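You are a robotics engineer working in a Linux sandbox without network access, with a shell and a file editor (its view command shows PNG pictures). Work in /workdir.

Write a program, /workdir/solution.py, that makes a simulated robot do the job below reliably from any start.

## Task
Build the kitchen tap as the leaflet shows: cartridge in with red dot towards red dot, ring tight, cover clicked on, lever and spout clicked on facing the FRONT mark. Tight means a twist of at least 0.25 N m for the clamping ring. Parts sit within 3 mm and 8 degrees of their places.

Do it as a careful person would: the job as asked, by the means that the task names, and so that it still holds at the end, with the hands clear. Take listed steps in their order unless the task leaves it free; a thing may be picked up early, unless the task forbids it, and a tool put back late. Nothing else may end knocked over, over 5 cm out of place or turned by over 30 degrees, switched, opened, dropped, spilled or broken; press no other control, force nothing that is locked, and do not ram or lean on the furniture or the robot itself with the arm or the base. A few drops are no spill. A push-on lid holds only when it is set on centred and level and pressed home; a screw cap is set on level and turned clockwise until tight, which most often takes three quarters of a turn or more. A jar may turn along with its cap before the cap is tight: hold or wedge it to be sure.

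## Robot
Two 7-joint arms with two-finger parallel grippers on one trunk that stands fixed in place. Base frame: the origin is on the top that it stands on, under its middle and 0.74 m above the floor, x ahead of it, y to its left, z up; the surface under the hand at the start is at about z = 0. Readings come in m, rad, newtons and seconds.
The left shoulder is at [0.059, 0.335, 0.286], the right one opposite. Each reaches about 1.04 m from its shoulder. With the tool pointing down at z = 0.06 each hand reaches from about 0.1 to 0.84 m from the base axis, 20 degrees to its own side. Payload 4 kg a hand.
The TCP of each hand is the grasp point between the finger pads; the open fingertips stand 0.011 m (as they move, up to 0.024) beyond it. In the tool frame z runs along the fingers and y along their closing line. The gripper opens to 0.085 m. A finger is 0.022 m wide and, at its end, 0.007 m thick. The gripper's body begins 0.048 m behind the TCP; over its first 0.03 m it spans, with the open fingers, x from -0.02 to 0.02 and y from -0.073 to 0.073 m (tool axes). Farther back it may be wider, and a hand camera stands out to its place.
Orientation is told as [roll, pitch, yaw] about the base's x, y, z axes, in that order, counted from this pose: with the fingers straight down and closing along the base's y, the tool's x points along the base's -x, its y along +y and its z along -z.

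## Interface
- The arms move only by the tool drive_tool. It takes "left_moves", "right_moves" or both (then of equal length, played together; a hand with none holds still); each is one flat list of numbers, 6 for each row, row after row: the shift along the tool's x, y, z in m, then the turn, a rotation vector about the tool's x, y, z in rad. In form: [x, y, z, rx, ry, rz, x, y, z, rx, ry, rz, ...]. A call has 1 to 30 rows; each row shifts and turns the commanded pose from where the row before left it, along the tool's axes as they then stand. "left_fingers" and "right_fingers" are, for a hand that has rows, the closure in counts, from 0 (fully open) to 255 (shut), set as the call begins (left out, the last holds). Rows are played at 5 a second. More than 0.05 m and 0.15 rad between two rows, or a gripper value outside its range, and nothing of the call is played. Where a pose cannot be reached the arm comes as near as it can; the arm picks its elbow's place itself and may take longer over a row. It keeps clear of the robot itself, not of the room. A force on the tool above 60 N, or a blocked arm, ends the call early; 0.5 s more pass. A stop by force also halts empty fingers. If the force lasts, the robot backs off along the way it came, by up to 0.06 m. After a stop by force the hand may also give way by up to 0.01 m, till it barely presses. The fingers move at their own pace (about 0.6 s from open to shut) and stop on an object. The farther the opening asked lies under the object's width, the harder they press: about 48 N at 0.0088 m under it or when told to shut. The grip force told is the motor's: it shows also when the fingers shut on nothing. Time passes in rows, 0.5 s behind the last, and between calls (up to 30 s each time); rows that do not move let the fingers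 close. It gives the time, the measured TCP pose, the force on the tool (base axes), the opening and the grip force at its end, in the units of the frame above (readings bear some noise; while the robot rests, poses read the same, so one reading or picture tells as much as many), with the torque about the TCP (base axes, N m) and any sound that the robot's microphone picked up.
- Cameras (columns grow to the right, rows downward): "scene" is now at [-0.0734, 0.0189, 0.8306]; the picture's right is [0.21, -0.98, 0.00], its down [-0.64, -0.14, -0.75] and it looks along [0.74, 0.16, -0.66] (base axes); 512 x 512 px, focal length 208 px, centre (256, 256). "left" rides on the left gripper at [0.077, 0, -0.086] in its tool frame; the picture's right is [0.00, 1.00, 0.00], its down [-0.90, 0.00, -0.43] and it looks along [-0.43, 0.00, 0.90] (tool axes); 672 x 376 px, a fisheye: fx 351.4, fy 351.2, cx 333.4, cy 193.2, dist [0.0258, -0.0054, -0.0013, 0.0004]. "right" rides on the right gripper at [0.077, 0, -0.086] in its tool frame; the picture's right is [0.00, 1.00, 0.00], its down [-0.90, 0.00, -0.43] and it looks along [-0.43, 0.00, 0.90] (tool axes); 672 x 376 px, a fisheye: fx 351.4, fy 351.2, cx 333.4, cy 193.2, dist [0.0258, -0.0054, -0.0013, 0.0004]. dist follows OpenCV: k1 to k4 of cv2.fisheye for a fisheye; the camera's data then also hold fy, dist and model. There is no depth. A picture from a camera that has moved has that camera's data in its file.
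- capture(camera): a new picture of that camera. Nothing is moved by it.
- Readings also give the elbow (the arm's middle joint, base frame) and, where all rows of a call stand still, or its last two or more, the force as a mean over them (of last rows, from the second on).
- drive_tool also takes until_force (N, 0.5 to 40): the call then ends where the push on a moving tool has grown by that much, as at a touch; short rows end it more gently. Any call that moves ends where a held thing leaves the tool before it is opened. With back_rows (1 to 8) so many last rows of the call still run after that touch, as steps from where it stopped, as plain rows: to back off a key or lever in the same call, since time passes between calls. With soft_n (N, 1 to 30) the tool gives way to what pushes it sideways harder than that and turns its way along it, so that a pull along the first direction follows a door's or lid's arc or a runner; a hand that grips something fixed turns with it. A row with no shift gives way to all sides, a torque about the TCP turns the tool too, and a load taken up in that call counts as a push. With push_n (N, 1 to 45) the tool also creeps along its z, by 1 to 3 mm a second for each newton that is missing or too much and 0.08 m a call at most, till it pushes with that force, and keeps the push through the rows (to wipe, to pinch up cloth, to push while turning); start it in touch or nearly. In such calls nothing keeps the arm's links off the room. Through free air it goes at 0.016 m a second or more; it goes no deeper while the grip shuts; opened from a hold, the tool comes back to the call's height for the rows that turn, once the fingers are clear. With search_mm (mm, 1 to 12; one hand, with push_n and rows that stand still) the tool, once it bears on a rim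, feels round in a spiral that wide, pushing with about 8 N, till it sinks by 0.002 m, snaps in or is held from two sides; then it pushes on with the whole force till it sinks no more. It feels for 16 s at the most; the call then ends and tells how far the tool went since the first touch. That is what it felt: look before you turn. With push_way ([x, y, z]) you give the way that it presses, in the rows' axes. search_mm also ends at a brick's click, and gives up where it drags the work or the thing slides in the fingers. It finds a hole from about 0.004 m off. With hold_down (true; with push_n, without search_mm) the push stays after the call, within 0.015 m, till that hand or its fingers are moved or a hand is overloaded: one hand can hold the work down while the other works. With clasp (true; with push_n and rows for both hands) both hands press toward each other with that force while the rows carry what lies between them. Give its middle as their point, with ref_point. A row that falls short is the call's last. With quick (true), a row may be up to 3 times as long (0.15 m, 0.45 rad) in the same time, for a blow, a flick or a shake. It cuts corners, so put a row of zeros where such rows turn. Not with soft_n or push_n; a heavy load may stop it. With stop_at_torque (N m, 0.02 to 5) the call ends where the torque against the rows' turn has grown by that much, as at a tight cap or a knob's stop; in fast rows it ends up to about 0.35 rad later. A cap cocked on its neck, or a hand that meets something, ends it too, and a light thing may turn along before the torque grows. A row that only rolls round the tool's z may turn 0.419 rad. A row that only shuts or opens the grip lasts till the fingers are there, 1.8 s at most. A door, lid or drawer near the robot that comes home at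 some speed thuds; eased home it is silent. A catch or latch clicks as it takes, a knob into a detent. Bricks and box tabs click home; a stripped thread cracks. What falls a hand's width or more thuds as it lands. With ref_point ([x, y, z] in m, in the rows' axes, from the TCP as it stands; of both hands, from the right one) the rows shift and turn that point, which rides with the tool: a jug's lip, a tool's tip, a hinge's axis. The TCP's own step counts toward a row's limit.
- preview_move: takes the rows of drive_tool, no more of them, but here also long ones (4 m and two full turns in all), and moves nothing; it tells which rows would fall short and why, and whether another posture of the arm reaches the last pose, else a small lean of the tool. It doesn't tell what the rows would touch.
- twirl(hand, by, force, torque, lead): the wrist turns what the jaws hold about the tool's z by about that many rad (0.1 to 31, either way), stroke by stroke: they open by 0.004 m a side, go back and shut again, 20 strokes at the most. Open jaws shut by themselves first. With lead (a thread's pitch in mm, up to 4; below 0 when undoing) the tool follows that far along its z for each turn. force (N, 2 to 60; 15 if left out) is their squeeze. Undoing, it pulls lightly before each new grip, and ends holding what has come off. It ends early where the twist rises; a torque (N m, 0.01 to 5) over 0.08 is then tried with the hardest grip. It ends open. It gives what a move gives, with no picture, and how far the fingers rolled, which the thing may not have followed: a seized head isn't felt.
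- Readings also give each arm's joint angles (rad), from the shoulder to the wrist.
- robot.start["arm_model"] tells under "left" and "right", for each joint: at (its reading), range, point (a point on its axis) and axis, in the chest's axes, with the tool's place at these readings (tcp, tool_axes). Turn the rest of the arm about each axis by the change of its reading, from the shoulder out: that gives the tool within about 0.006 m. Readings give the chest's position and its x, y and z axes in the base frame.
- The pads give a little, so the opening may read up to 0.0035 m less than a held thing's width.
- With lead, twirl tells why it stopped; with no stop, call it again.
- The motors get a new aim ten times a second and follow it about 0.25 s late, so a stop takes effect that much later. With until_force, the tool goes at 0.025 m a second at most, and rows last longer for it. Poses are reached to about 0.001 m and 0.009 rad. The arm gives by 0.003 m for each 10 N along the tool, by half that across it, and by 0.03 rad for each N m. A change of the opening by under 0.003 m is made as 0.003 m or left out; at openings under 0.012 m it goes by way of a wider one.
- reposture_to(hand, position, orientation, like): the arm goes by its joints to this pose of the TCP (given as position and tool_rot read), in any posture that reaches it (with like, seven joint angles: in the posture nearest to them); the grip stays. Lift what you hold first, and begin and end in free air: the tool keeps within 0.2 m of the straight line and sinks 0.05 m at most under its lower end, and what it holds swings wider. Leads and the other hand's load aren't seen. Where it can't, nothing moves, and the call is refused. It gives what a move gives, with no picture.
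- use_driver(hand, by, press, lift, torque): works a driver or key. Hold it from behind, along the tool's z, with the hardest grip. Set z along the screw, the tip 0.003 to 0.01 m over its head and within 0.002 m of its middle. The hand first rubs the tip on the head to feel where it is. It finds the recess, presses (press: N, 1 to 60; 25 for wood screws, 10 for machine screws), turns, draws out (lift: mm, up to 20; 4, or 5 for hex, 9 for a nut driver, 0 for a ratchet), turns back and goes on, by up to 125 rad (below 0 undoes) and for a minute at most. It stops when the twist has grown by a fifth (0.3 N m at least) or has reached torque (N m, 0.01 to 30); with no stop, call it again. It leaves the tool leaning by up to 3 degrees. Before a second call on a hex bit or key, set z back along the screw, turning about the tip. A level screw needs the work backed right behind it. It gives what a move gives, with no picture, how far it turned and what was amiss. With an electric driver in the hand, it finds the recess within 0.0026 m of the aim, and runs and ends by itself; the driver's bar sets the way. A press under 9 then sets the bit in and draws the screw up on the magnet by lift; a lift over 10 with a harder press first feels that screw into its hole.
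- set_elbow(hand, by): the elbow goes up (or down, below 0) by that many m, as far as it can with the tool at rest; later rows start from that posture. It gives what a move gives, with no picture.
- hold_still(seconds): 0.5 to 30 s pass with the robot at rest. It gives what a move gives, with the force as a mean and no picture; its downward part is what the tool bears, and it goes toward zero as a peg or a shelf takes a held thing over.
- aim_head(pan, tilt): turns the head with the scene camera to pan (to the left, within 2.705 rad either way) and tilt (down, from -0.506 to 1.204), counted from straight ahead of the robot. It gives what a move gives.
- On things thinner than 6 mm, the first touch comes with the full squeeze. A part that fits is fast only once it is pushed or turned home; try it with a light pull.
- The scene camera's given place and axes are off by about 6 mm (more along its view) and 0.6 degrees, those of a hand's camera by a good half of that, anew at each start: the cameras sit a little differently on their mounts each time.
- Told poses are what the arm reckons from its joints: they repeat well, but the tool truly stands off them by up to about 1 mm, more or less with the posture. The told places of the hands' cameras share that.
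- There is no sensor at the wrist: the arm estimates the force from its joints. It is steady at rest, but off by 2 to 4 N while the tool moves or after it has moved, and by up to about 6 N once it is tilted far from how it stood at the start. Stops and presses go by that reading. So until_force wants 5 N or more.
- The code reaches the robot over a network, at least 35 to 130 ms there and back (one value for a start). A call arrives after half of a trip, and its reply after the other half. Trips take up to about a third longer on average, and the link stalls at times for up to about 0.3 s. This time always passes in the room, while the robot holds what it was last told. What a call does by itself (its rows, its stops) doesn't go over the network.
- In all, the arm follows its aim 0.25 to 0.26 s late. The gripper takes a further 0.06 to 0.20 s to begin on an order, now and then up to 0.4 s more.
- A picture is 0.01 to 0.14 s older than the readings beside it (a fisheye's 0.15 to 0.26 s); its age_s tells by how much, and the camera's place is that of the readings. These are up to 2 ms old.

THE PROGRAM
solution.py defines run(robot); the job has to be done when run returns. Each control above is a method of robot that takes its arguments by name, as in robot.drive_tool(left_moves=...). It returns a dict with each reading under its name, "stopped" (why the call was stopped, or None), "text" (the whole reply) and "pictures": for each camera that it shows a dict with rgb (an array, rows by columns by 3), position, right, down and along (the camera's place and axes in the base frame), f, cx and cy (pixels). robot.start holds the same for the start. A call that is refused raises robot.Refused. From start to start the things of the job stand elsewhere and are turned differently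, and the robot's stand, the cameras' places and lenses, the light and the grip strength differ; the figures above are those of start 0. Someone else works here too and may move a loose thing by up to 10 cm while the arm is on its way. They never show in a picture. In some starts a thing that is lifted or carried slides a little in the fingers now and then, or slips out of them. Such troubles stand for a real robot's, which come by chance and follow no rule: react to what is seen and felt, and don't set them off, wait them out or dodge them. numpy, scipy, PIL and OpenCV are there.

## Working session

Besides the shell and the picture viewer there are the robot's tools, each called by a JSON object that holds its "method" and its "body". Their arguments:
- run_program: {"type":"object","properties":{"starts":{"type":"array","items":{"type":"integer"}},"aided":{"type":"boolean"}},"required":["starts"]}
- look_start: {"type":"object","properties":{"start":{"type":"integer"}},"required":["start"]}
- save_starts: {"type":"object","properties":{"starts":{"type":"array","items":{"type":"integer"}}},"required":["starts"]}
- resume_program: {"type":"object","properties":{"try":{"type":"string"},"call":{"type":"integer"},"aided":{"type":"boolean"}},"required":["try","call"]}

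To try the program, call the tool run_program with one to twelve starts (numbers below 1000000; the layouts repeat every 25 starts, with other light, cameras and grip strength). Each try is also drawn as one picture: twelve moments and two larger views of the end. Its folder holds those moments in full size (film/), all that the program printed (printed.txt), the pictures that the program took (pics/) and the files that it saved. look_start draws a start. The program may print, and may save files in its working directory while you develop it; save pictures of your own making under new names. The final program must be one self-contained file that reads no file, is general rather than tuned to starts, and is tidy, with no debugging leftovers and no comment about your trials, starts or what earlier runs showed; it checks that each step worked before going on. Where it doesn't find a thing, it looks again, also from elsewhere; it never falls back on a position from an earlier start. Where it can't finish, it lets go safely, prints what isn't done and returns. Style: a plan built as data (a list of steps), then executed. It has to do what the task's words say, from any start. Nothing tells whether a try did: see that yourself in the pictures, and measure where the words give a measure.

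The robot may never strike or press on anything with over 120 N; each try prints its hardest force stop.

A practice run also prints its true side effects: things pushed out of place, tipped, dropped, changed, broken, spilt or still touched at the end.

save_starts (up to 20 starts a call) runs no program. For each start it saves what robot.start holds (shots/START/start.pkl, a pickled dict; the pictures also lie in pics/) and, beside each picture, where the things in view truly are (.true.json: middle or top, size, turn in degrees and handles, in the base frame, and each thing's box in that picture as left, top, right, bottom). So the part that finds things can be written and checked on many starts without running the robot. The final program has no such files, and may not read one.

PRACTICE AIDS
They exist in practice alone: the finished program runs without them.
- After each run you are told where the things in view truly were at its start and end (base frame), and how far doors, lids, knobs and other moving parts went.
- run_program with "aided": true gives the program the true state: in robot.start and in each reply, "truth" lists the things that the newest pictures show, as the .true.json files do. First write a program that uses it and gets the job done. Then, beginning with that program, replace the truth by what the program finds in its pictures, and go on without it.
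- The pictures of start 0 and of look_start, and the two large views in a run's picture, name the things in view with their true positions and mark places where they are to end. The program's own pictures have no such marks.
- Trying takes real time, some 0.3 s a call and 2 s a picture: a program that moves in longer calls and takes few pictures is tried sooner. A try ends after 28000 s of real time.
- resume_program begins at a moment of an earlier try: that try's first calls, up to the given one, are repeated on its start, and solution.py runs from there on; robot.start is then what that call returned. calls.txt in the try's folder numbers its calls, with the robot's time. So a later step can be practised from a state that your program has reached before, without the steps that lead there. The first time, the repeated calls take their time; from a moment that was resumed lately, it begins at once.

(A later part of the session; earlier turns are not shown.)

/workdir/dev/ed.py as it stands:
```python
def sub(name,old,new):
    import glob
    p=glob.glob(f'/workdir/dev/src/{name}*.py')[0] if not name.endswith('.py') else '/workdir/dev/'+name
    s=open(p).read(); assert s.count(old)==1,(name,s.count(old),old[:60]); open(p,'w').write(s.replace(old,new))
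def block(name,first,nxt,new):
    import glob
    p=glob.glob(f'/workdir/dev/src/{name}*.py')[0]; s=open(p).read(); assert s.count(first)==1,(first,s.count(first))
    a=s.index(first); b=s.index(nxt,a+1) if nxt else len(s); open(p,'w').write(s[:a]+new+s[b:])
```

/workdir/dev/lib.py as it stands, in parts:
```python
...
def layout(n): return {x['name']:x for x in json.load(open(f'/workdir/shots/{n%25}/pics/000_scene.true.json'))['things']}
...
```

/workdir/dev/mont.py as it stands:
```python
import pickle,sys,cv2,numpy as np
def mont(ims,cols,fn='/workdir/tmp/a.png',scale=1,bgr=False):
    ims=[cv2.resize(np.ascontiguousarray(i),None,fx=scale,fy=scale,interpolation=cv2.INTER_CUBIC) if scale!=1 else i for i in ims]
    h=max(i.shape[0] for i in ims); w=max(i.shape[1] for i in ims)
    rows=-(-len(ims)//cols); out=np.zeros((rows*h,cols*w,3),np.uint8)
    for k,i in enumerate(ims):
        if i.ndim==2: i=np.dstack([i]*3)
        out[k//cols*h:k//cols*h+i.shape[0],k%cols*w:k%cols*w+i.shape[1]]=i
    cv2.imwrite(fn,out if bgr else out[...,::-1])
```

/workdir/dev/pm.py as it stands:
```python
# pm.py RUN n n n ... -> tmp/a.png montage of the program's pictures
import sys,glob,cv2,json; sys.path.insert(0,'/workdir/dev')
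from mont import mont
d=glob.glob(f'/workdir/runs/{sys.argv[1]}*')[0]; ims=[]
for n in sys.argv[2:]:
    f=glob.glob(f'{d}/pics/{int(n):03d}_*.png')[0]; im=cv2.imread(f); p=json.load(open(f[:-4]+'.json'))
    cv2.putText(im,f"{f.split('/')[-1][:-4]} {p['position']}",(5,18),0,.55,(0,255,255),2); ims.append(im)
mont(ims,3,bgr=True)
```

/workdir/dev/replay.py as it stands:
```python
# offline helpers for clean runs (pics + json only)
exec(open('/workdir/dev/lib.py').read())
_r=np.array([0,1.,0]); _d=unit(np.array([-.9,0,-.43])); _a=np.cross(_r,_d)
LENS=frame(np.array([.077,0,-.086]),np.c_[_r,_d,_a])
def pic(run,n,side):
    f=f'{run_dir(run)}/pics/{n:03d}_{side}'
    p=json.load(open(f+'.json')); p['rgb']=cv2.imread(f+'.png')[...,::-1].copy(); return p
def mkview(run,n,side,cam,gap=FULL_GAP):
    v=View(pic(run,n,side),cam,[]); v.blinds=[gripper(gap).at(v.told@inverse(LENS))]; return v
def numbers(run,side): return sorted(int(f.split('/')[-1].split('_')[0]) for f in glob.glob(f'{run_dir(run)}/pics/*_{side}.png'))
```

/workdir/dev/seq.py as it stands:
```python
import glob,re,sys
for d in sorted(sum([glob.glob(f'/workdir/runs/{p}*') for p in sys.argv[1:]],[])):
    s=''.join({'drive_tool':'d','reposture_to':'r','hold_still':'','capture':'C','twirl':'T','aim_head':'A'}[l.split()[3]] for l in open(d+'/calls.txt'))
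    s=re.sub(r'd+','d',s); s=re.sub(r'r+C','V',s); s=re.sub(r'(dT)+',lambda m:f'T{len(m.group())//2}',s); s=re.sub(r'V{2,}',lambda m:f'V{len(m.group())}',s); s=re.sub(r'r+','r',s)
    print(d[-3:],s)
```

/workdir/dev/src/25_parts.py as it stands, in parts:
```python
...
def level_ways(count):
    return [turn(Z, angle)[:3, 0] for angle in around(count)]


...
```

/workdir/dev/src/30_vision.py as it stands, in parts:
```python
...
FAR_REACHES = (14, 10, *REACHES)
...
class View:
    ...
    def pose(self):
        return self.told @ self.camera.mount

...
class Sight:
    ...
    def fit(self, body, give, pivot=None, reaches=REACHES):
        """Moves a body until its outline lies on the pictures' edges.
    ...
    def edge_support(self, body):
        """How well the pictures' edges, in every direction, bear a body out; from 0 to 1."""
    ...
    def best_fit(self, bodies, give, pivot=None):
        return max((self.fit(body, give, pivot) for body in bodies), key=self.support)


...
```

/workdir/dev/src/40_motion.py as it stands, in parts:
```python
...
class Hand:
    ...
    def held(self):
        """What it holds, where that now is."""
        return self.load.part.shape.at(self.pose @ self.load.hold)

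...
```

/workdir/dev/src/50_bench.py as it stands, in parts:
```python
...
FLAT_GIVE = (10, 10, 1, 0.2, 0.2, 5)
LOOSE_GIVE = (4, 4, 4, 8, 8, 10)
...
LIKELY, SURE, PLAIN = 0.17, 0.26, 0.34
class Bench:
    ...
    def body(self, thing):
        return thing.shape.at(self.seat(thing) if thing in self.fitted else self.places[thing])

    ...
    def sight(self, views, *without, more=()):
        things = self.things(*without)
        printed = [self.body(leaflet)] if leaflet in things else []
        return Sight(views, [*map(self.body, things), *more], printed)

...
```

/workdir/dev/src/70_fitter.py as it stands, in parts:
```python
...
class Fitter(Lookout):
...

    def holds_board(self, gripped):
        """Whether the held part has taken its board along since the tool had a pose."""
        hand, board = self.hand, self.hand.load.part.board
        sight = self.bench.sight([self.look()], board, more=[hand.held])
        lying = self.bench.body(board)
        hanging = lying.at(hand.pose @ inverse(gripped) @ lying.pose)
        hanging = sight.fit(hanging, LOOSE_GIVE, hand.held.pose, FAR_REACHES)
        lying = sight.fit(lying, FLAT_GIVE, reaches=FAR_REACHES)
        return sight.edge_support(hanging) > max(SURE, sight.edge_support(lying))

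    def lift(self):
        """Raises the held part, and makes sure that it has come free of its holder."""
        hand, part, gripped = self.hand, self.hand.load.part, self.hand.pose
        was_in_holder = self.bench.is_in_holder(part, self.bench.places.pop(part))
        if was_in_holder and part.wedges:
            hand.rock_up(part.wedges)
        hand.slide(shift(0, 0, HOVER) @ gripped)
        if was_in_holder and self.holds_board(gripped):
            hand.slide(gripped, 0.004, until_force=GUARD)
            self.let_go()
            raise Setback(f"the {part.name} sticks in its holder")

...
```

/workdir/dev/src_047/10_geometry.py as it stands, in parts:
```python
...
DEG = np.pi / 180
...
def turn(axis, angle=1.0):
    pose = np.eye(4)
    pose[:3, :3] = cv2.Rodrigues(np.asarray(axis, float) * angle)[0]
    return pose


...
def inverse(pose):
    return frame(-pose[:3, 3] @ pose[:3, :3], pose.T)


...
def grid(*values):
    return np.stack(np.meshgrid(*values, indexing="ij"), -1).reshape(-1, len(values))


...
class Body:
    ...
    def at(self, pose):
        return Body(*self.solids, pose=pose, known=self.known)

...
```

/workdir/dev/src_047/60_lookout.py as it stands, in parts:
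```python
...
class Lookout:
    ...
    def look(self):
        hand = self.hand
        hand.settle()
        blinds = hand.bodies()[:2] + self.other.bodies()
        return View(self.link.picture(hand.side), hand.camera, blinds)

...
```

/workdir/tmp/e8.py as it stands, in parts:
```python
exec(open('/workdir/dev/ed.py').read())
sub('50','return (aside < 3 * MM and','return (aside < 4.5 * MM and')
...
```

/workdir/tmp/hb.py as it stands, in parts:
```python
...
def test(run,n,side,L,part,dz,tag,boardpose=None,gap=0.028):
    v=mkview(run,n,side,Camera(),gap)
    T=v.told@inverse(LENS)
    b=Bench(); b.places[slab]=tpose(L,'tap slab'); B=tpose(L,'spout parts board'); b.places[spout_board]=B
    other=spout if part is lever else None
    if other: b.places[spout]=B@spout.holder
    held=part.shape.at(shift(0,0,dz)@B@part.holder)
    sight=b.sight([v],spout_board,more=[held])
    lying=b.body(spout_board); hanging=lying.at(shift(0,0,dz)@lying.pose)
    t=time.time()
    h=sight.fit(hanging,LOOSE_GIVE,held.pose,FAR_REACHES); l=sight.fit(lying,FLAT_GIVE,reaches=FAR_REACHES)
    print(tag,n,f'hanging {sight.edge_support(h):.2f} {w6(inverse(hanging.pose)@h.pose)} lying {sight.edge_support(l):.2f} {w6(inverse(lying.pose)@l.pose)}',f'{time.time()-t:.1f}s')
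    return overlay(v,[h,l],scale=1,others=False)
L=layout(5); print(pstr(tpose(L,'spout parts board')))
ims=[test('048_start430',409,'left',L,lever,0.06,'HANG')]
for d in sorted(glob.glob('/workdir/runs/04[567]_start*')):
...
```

View /workdir/tmp/a.png

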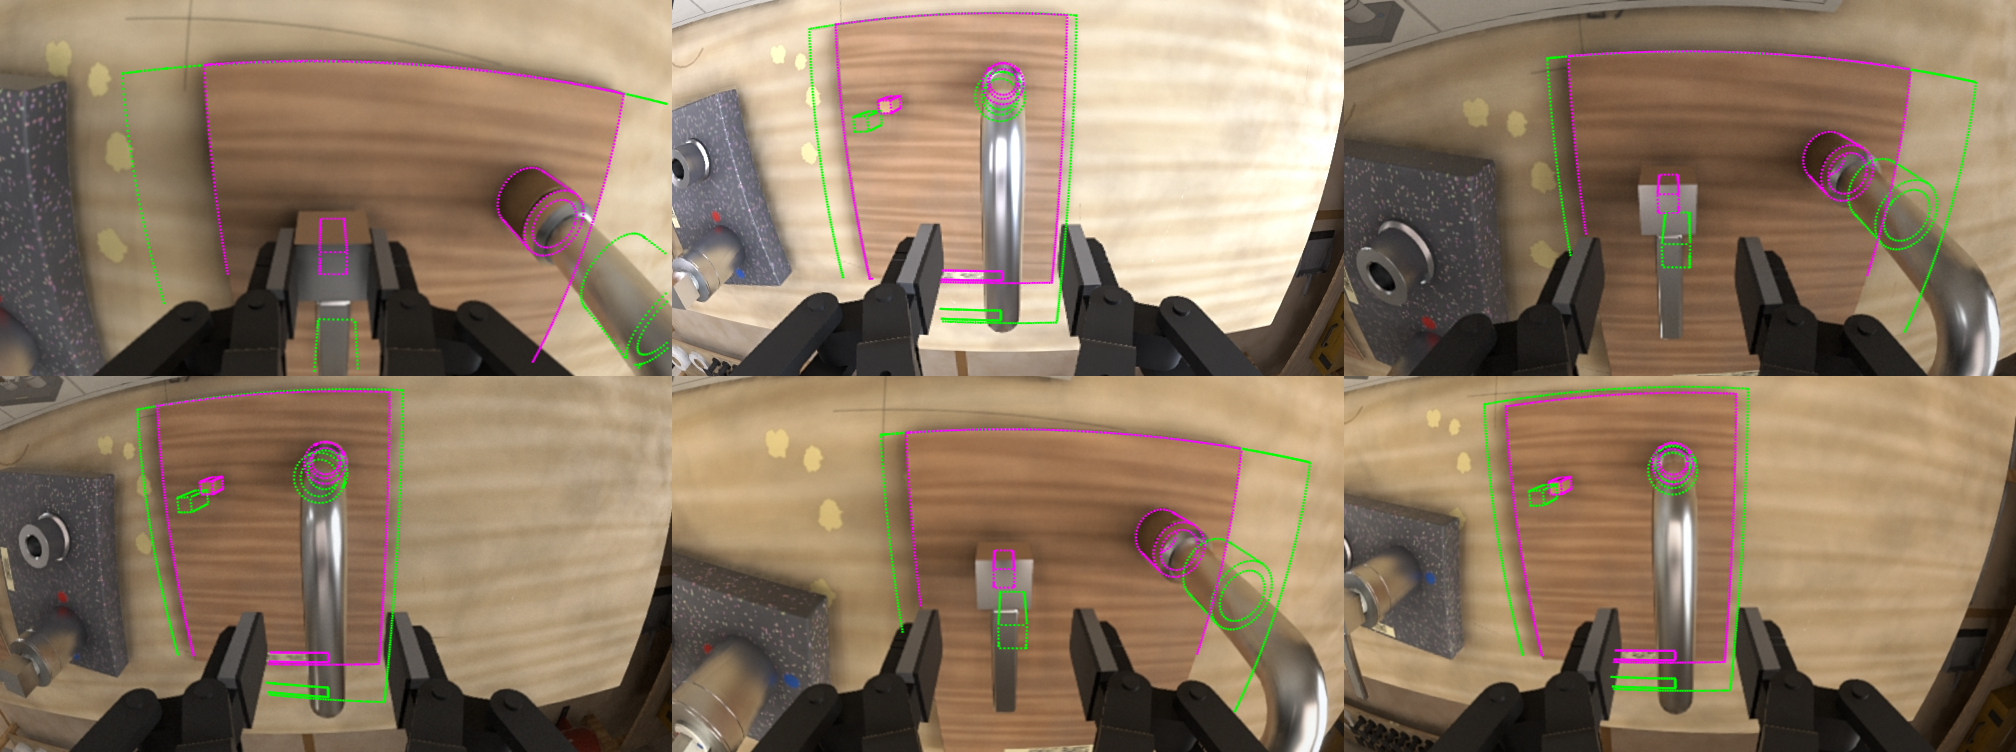

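```bash
cd /workdir && python - <<'E'
exec(open('/workdir/dev/ed.py').read())
sub('70','return sight.edge_support(hanging) > max(SURE, sight.edge_support(lying))','return sight.edge_support(hanging) > max(PLAIN, sight.edge_support(lying))')
s=open('/workdir/tmp/hb.py').read(); s=s[:s.index('L=layout(5)')]
exec(s)
test('048_start430',412,'left',layout(5),lever,0.06,'HANG')
E
cat runs/047_start424/printed.txt; python dev/seq.py 047_start424 | cut -c1-3000; python - <<'E'
import glob
caps=[l.split() for l in open('/workdir/runs/047_start424/calls.txt') if 'capture' in l]
pics=sorted((f.split('/')[-1] for f in glob.glob('/workdir/runs/047_start424/pics/*.png')),key=lambda s:int(s.split('_')[0]))[3:]
print(len(caps),len(pics))
for c,p in zip(caps,pics): print(c[0],c[1],p[:-4],end=' | ')
E
```

```text
HANG 412 hanging 0.37 [ -2.2   2.2  -3.6   5.3  -1.6   1.3] lying 0.14 [  2.4   0.3  -0.9  -0.0  -0.0   1.3] 0.2s
Setback: the left hand finds no way aside
Done: cartridge in, red dot towards red dot
Setback: the clamping ring slipped out of the fingers
Setback: the right hand was stopped on its way (stopped (right hand): the held thing left the tool; the commanded pose is now the measured one)
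Done: clamping ring tight
Setback: the cover slipped out of the fingers
Done: cover clicked on
Setback: the lever slipped out of the fingers
Setback: there is no place to set the lever down
Setback: the lever slipped out of the fingers
Setback: the lever slipped out of the fingers
Setback: the lever lies where it can't be taken
Done: lever clicked on, facing FRONT
Done: spout clicked in, facing FRONT
424 drACV20dVdCdV2dVdrdCVdVdCdV2rdCdCdrdCV3dVdCdrdCV4dVdCdVdCVrdCT7drdCV3dVdCdrdCV4dVdCdVdCdCdrdrdCV3dVdCdrdCV4dVdCdVdrdCVdVdCdVdrdCVrdVdCdV5rdVdCdVdV2dVdCdVdrdCVdVdCdrdCV6drdrdCVdVdCdVdrdCVdVdCdVdrdCVdVdCdVdrdCVdVdCdVdCdCrdCrdrdrdCV3dVdCdV2rdCdCdrdCVdVdCdrdCVr
153 153
9 28.8 013_scene | 12 42.8 017_left | 15 48.7 021_left | 18 52.6 025_left | 21 57.2 028_left | 24 61.8 032_left | 27 65.3 035_left | 31 77.3 040_left | 34 84.8 044_left | 37 92.3 048_left | 41 111.7 054_right | 44 117.5 058_right | 47 121.2 061_right | 50 126.0 065_right | 53 130.4 068_right | 56 133.8 072_right | 60 149.6 077_right | 63 156.9 081_right | 66 163.9 085_right | 69 198.7 089_right | 72 205.4 092_right | 76 216.1 097_right | 88 228.3 110_right | 95 238.3 118_right | 101 257.2 125_left | 112 287.0 138_right | 127 307.3 154_right | 130 312.7 157_right | 134 326.9 162_right | 146 339.2 174_right | 156 352.9 185_right | 159 355.7 188_left | 173 391.5 204_right | 188 409.9 220_right | 199 432.3 232_right | 202 440.7 235_right | 205 460.2 239_right | 208 466.9 242_right | 212 474.9 246_right | 224 487.6 259_right | 231 497.2 266_right | 234 504.5 269_right | 237 511.5 273_right | 240 522.4 276_right | 243 529.6 279_right | 247 538.9 284_right | 259 551.6 296_right | 267 562.2 304_right | 278 573.8 316_right | 282 584.2 320_left | 297 613.9 336_right | 375 764.9 418_right | 378 773.0 421_right | 381 785.6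 424_right | 384 792.2 427_right | 388 801.4 432_right | 400 814.3 444_right | 406 822.5 450_right | 409 829.8 453_right | 412 836.9 456_right | 415 849.7 460_right | 418 856.8 463_right | 422 866.5 467_right | 434 879.3 479_right | 442 890.3 487_right | 453 901.8 499_right | 466 916.1 512_right | 480 939.2 526_right | 483 947.1 530_right | 487 970.2 534_left | 492 981.3 539_left | 498 999.2 546_left | 510 1011.6 558_left | 516 1020.2 564_left | 519 1027.5 567_left | 522 1034.8 570_left | 525 1054.3 574_left | 529 1063.6 578_left | 535 1082.1 584_left | 547 1094.3 596_left | 552 1100.2 601_left | 568 1125.1 618_left | 573 1135.1 623_left | 577 1154.8 627_left | 589 1168.1 639_left | 594 1172.7 645_left | 609 1189.2 660_left | 614 1199.0 665_left | 619 1224.9 670_right | 631 1239.6 683_right | 639 1262.9 691_left | 642 1270.5 694_left | 645 1277.9 697_left | 648 1295.4 700_left | 652 1304.6 705_left | 658 1329.9 711_right | 670 1343.3 723_right | 679 1357.2 732_right | 695 1387.6 749_left | 698 1395.5 752_left | 705 1414.4 759_left | 714 1426.3 768_left | 721 1444.6 776_left | 739 1472.6 794_right | 742 1479.9 797_right | 746 1498.3 801_right | 758 1511.0 813_right | 766 1528.7 822_right | 769 1536.1 825_right | 772 1543.3 828_right | 775 1560.7 831_right | 778 1568.1 834_right | 781 1597.4 837_right | 784 1604.5 841_right | 793 1636.1 850_right | 796 1643.2 853_right | 800 1655.5 857_right | 812 1667.7 869_right | 816 1673.2 873_right | 831 1694.5 889_right | 834 1701.5 892_right | 838 1712.1 896_right | 850 1725.5 908_right | 859 1739.2 917_right | 876 1767.5 934_right | 879 1774.6 937_right | 886 1796.1 945_right | 898 1810.7 957_right | 907 1824.3 966_right | 922 1842.5 981_right | 925 1848.1 984_right | 929 1858.9 988_right | 941 1871.1 1000_right | 946 1880.0 1006_right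 | 957 1891.1 1017_right | 971 1908.6 1031_right | 976 1917.0 1036_left | 993 1963.6 1053_right | 996 1971.8 1056_right | 1000 1995.0 1061_left | 1003 2003.0 1064_left | 1007 2016.6 1068_left | 1019 2029.1 1080_left | 1024 2045.8 1085_left | 1027 2052.2 1088_right | 1039 2076.5 1100_left | 1052 2091.3 1114_left | 1058 2099.7 1120_left | 1061 2107.8 1123_left | 1066 2128.5 1128_left | 1075 2139.8 1137_left | 1086 2156.8 1148_left | 1089 2164.8 1151_left | 
```

```bash
cd /workdir && python - <<'E'
s=open('/workdir/tmp/hb.py').read(); s=s[:s.index('L=layout(5)')]
exec(s)
ims=[test('048_start430',412,'left',layout(5),lever,0.06,'HANG')]
for n in (564,567,578,596,601,618,623,627,639,645,660):
    im=cv2.imread(glob.glob(f'/workdir/runs/047_start424/pics/{n}_*.png')[0])[...,::-1].copy(); cv2.putText(im,str(n),(5,20),0,.7,(255,255,0),2); ims.append(im)
mont(ims,3)
E
```

```text
HANG 412 hanging 0.37 [ -2.2   2.2  -3.6   5.3  -1.6   1.3] lying 0.14 [  2.4   0.3  -0.9  -0.0  -0.0   1.3] 0.2s
```

View /workdir/tmp/a.png

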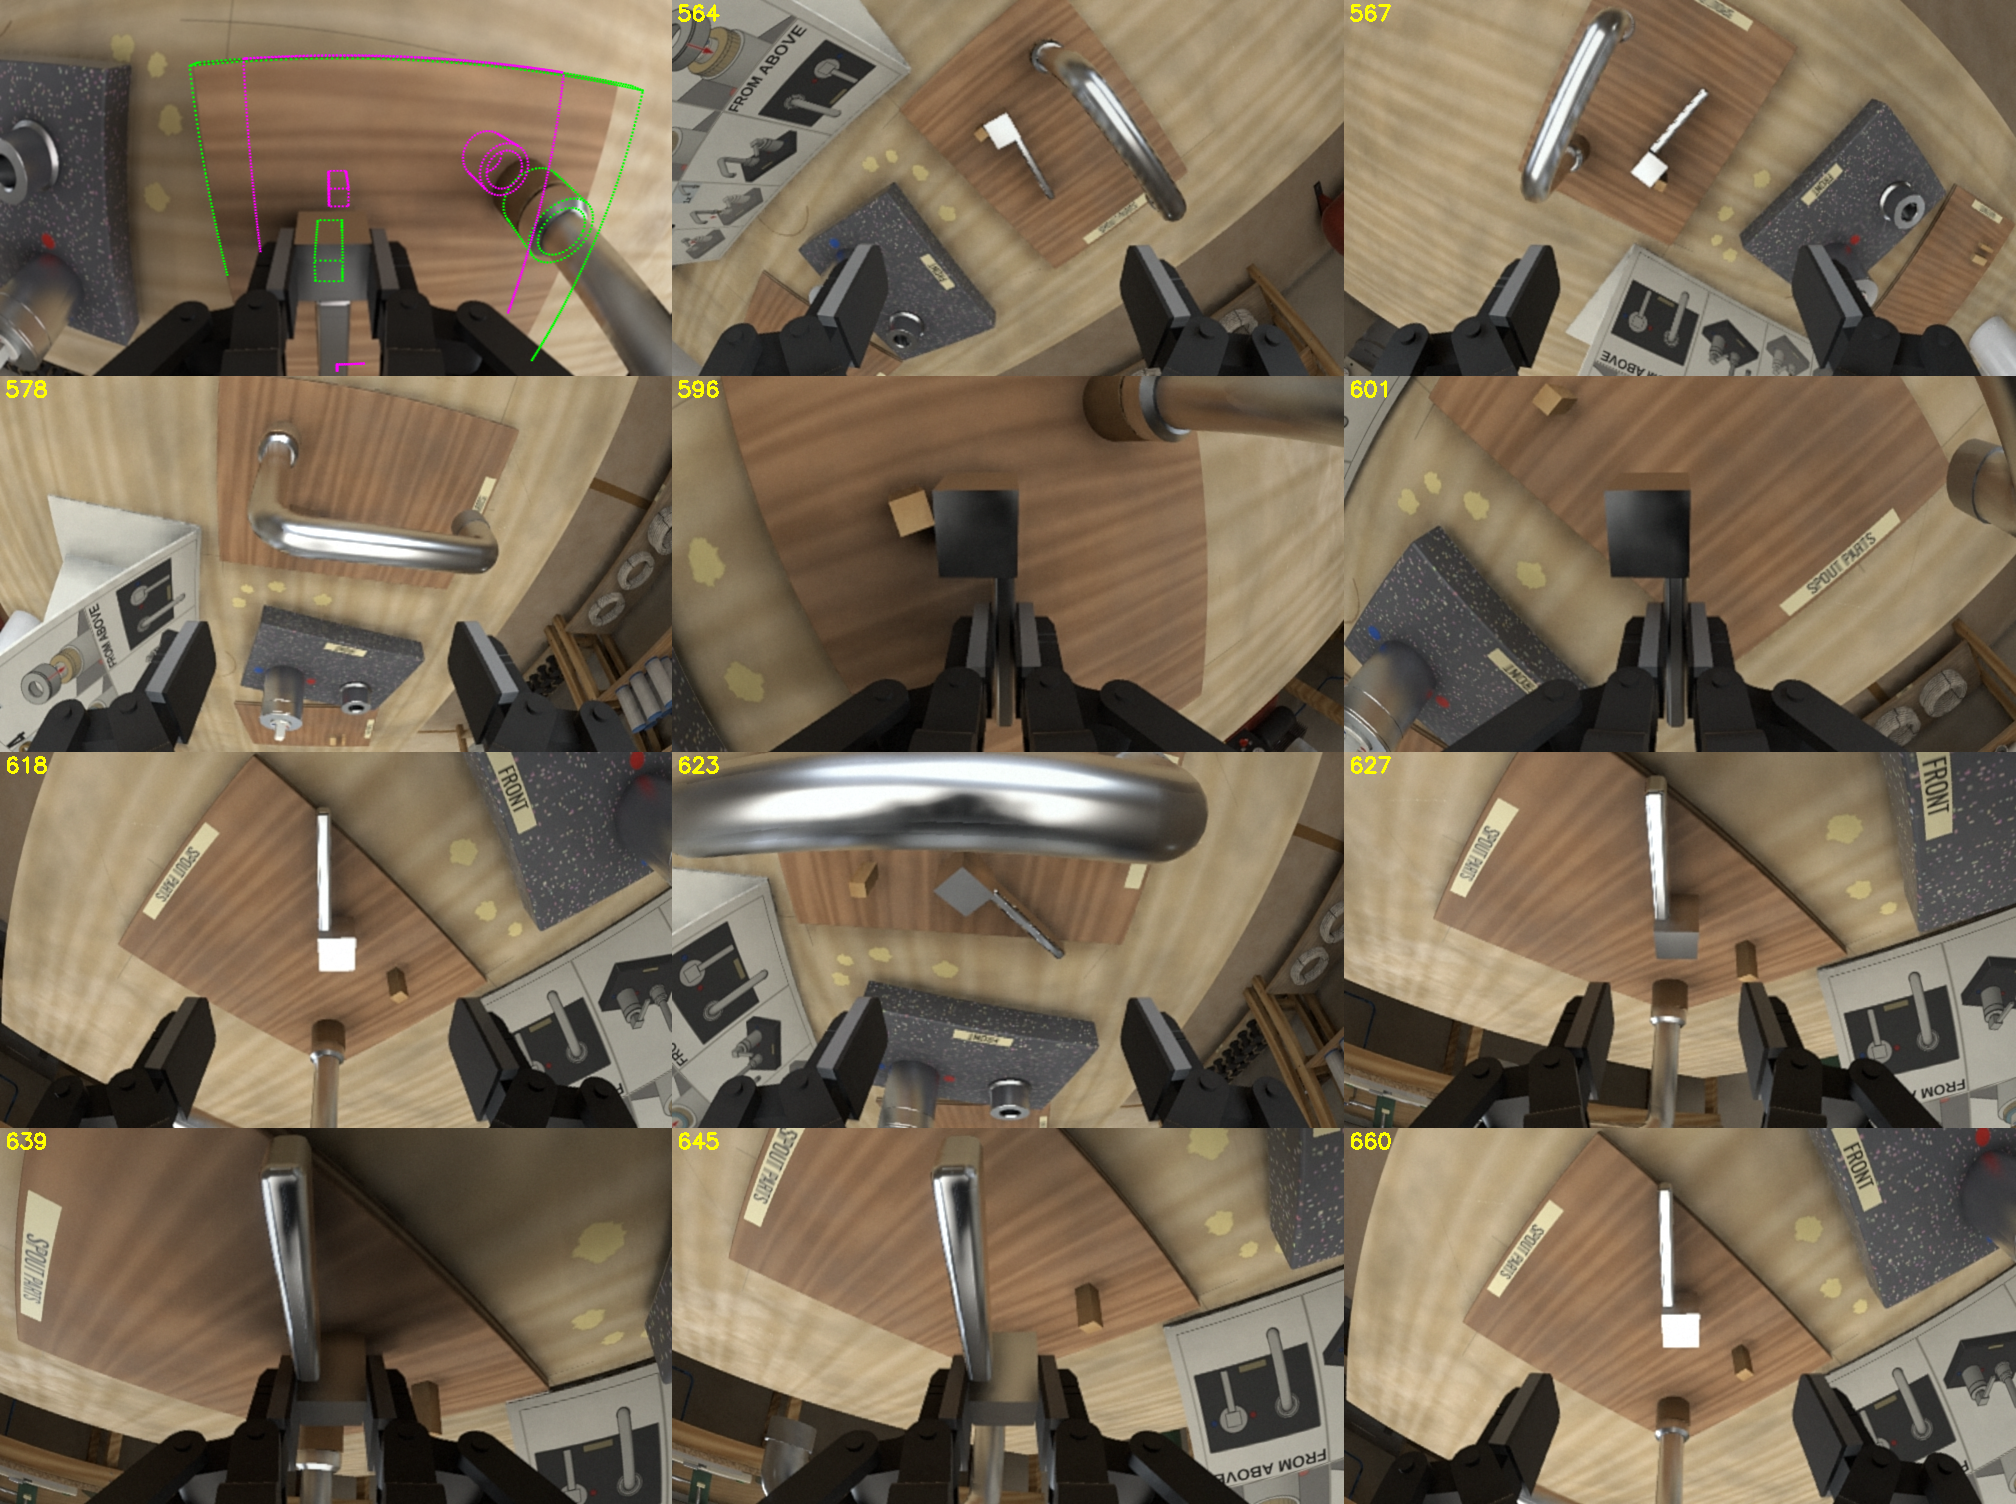

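```bash
cd /workdir && python - <<'E'
s=open('/workdir/tmp/hb.py').read()
s=s.replace("h=sight.fit(hanging,LOOSE_GIVE,held.pose,FAR_REACHES);","h=sight.best_fit([hanging.at(held.pose@turn(way,a*DEG)@held.back@hanging.pose) for way in level_ways(8) for a in (2,5)],LOOSE_GIVE,held.pose);")
s=s.replace("test('048_start430',409","test('048_start430',412")
open('/workdir/tmp/hb.py','w').write(s)
E
OMP_NUM_THREADS=1 python tmp/hb.py > tmp/hb.txt; grep -E "HANG|579" tmp/hb.txt; python - <<'E'
import re,numpy as np
R=[(l.split()[1],*map(float,re.findall(r'(?:hanging|lying) ([\d.]+)',l))) for l in open('/workdir/tmp/hb.txt') if 'hanging' in l and 'HANG' not in l and ' 579 ' not in l]
for p in('lever','spout'):
    a=np.array([r[1:] for r in R if r[0]==p]); print(p,len(a),np.sort(a[:,0])[-6:],np.sort(a[:,1])[:4],np.sort(a[:,0]/a[:,1])[-4:])
E
grep -n "def support\|def best_fit" -A3 dev/src/30_vision.py | head; sed -n 140,355p dev/src/10_geometry.py | grep -n "class Body" -A60
```

```text
HANG 412 hanging 0.64 [ -3.7   1.8 -11.5   4.6   3.1   1.1] lying 0.14 [  2.4   0.3  -0.9  -0.0  -0.0   1.3] 1.2s
430 lever 47 579 hanging 0.48 [  1.6   3.0  -2.4   5.2  -1.3   1.1] lying 0.21 [  9.3  -5.7  -0.4  -0.0  -0.0   0.9] 1.2s
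lever 24 [0.25 0.26 0.26 0.27 0.28 0.29] [0.48 0.52 0.53 0.53] [0.44827586 0.45283019 0.47916667 0.49122807]
spout 34 [0.28 0.28 0.29 0.29 0.3  0.34] [0.45 0.48 0.48 0.49] [0.5        0.52       0.55769231 0.68      ]
218:    def support(self, body):
219-        """The edges' support, lessened for each of the body's colours that does not show."""
220-        shades = {}
221-        for view in self.views:
--
230:    def best_fit(self, bodies, give, pivot=None):
231-        return max((self.fit(body, give, pivot) for body in bodies), key=self.support)
232-
233-
145:class Body:
146-    """Solids that hold together, at a pose. A body can be a solid of another body."""
147-
148-    def __init__(self, *solids, pose=np.eye(4), known=None):
149-        self.solids, self.pose, self.back = solids, pose, inverse(pose)
150-        self.known = {} if known is None else known
151-
152-    def at(self, pose):
153-        return Body(*self.solids, pose=pose, known=self.known)
154-
155-    def recall(self, key, work):
156-        if key not in self.known:
157-            self.known[key] = work()
158-        return self.known[key]
159-
160-    @property
161-    def middle(self):
162-        local = self.recall("middle", lambda: self.at(np.eye(4)).skin(0.01).mean(0))
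163-        return carry(self.pose, local)
164-
165-    def lines(self, local):
166-        return np.c_[carry(self.pose, local[:, :3]), local[:, 3:] @ self.pose[:3, :3].T]
167-
168-    def distance(self, points):
169-        points = carry(self.back, points)
170-        return np.min([solid.distance(points) for solid in self.solids], axis=0)
171-
172-    def hides(self, points, eye):
173-        points, eye = carry(self.back, points), carry(self.back, eye)
174-        return np.any([solid.hides(points, eye) for solid in self.solids], axis=0)
175-
176-    def skin(self, step):
177-        return carry(self.pose, self.recall(
178-            step, lambda: np.vstack([solid.skin(step) for solid in self.solids])))
179-
180-    def creases(self, every=1):
181-        return self.lines(self.recall("creases", self.true_creases)[::every])
182-
183-    def true_creases(self):
184-        """The solids' creases, without those where two solids join flush."""
185-        lines = np.vstack([solid.creases() for solid in self.solids])
186-        first = unit(np.cross(lines[:, 3:], np.where(np.abs(lines[:, 5:]) > 0.9, X, Z)))
187-        second = np.cross(lines[:, 3:], first)
188-        local = self.at(np.eye(4))
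189-        filled = sum(local.distance(lines[:, :3] + GRAZE / 3 * (a * first + b * second)) < 0
190-                     for a, b in itertools.product((-1, 1), repeat=2))
191-        return lines[filled % 2 == 1]
192-
193-    def silhouette(self, eye, step):
194-        eye = carry(self.back, eye)
195-        return self.lines(np.vstack([solid.silhouette(eye, step) for solid in self.solids]))
196-
197-    def outline(self, eye, step):
198-        return np.vstack([self.creases(max(1, round(step / CREASE_STEP))),
199-                          self.silhouette(eye, step)])
200-
201-    def patches(self, step):
202-        """Pairs of a colour's name and the points on the skin that bear it."""
203-        own = [patch for solid in self.solids for patch in (
204-            solid.patches(step) if isinstance(solid, Body) else [(solid.colour, solid.skin(step))])]
205-        return [(colour, carry(self.pose, points)) for colour, points in own if colour]
```

```bash
cd /workdir && python - <<'E'
exec(open('/workdir/dev/ed.py').read())
block('70','    def holds_board(self, gripped):','    def lift(self):','''    def holds_board(self, gripped):
        """Whether the held part has taken its board along since the tool had a pose."""
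        hand, board, foot = self.hand, self.hand.load.part.board, self.hand.held.pose
        sight = self.bench.sight([self.look()], board, more=[hand.held])
        lying = self.bench.body(board)
        raised = inverse(foot) @ hand.pose @ inverse(gripped) @ lying.pose
        hanging = sight.best_fit([lying.at(foot @ turn(sag, DEG) @ raised)
                                  for sag in grid((-4, 0, 4), (-4, 0, 4), [0])], LOOSE_GIVE, foot)
        lying = sight.fit(lying, FLAT_GIVE, reaches=FAR_REACHES)
        return sight.edge_support(hanging) > max(PLAIN, sight.edge_support(lying))

''')
s=open('/workdir/tmp/hb.py').read()
s=s.replace("turn(way,a*DEG)@held.back@hanging.pose) for way in level_ways(8) for a in (2,5)]","turn(sag,DEG)@held.back@hanging.pose) for sag in grid((-4,0,4),(-4,0,4),[0])]")
open('/workdir/tmp/hb.py','w').write(s)
E
OMP_NUM_THREADS=1 python tmp/hb.py > tmp/hb.txt; grep -E "HANG|579" tmp/hb.txt; python - <<'E'
import re,numpy as np
R=[(l.split()[1],*map(float,re.findall(r'(?:hanging|lying) ([\d.]+)',l))) for l in open('/workdir/tmp/hb.txt') if 'hanging' in l and 'HANG' not in l and ' 579 ' not in l]
for p in('lever','spout'):
    a=np.array([r[1:] for r in R if r[0]==p]); print(p,len(a),np.sort(a[:,0])[-6:],np.sort(a[:,1])[:4],np.sort(a[:,0]/a[:,1])[-4:])
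E
sed -n 88,160p runs/047_start424/calls.txt | tr '\n' ';'; python dev/pm.py 047_start424 110 118 125 138 154 157 185 188 204
```

```text
HANG 412 hanging 0.64 [ -3.7   1.8 -11.6   4.6   3.1   1.1] lying 0.14 [  2.4   0.3  -0.9  -0.0  -0.0   1.3] 0.8s
430 lever 47 579 hanging 0.48 [  0.5   3.3   0.2   5.0  -0.2   0.9] lying 0.21 [  9.3  -5.7  -0.4  -0.0  -0.0   0.9] 0.6s
lever 24 [0.24 0.25 0.26 0.27 0.28 0.28] [0.48 0.52 0.53 0.53] [0.44827586 0.45283019 0.47916667 0.49122807]
spout 34 [0.28 0.28 0.3  0.3  0.31 0.35] [0.45 0.48 0.48 0.49] [0.52083333 0.55102041 0.59615385 0.7       ]
88 228.3 s capture;89 229.7 s drive_tool;90 231.3 s reposture_to;91 233.6 s reposture_to;92 236.1 s reposture_to;93 237.1 s reposture_to;94 238.3 s hold_still;95 238.3 s capture;96 245.4 s reposture_to;97 248.8 s reposture_to;98 253.8 s reposture_to;99 255.9 s reposture_to;100 257.1 s hold_still;101 257.2 s capture;102 270.9 s drive_tool;103 272.1 s drive_tool;104 275.2 s reposture_to;105 276.8 s reposture_to;106 278.5 s reposture_to;107 280.2 s reposture_to;108 281.9 s reposture_to;109 283.8 s reposture_to;110 285.7 s reposture_to;111 286.9 s hold_still;112 287.0 s capture;113 288.6 s hold_still;114 289.4 s drive_tool;115 290.4 s hold_still;116 291.1 s drive_tool;117 292.2 s hold_still;118 292.9 s drive_tool;119 294.0 s hold_still;120 294.7 s drive_tool;121 297.4 s drive_tool;122 299.0 s drive_tool;123 300.2 s drive_tool;124 304.9 s reposture_to;125 306.1 s drive_tool;126 307.3 s hold_still;127 307.3 s capture;128 311.4 s reposture_to;129 312.7 s hold_still;130 312.7 s capture;131 323.7 s drive_tool;132 325.6 s reposture_to;133 326.9 s hold_still;134 326.9 s capture;135 329.6 s drive_tool;136 330.6 s hold_still;137 331.4 s drive_tool;138 332.5 s hold_still;139 333.2 s drive_tool;140 334.3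 s hold_still;141 335.0 s drive_tool;142 336.1 s hold_still;143 336.8 s drive_tool;144 337.9 s drive_tool;145 339.2 s hold_still;146 339.2 s capture;147 340.4 s drive_tool;148 342.8 s reposture_to;149 344.2 s reposture_to;150 345.7 s reposture_to;151 347.2 s reposture_to;152 348.7 s reposture_to;153 350.4 s reposture_to;154 351.6 s reposture_to;155 352.9 s hold_still;156 352.9 s capture;157 354.4 s reposture_to;158 355.7 s hold_still;159 355.7 s capture;160 363.8 s reposture_to;
```

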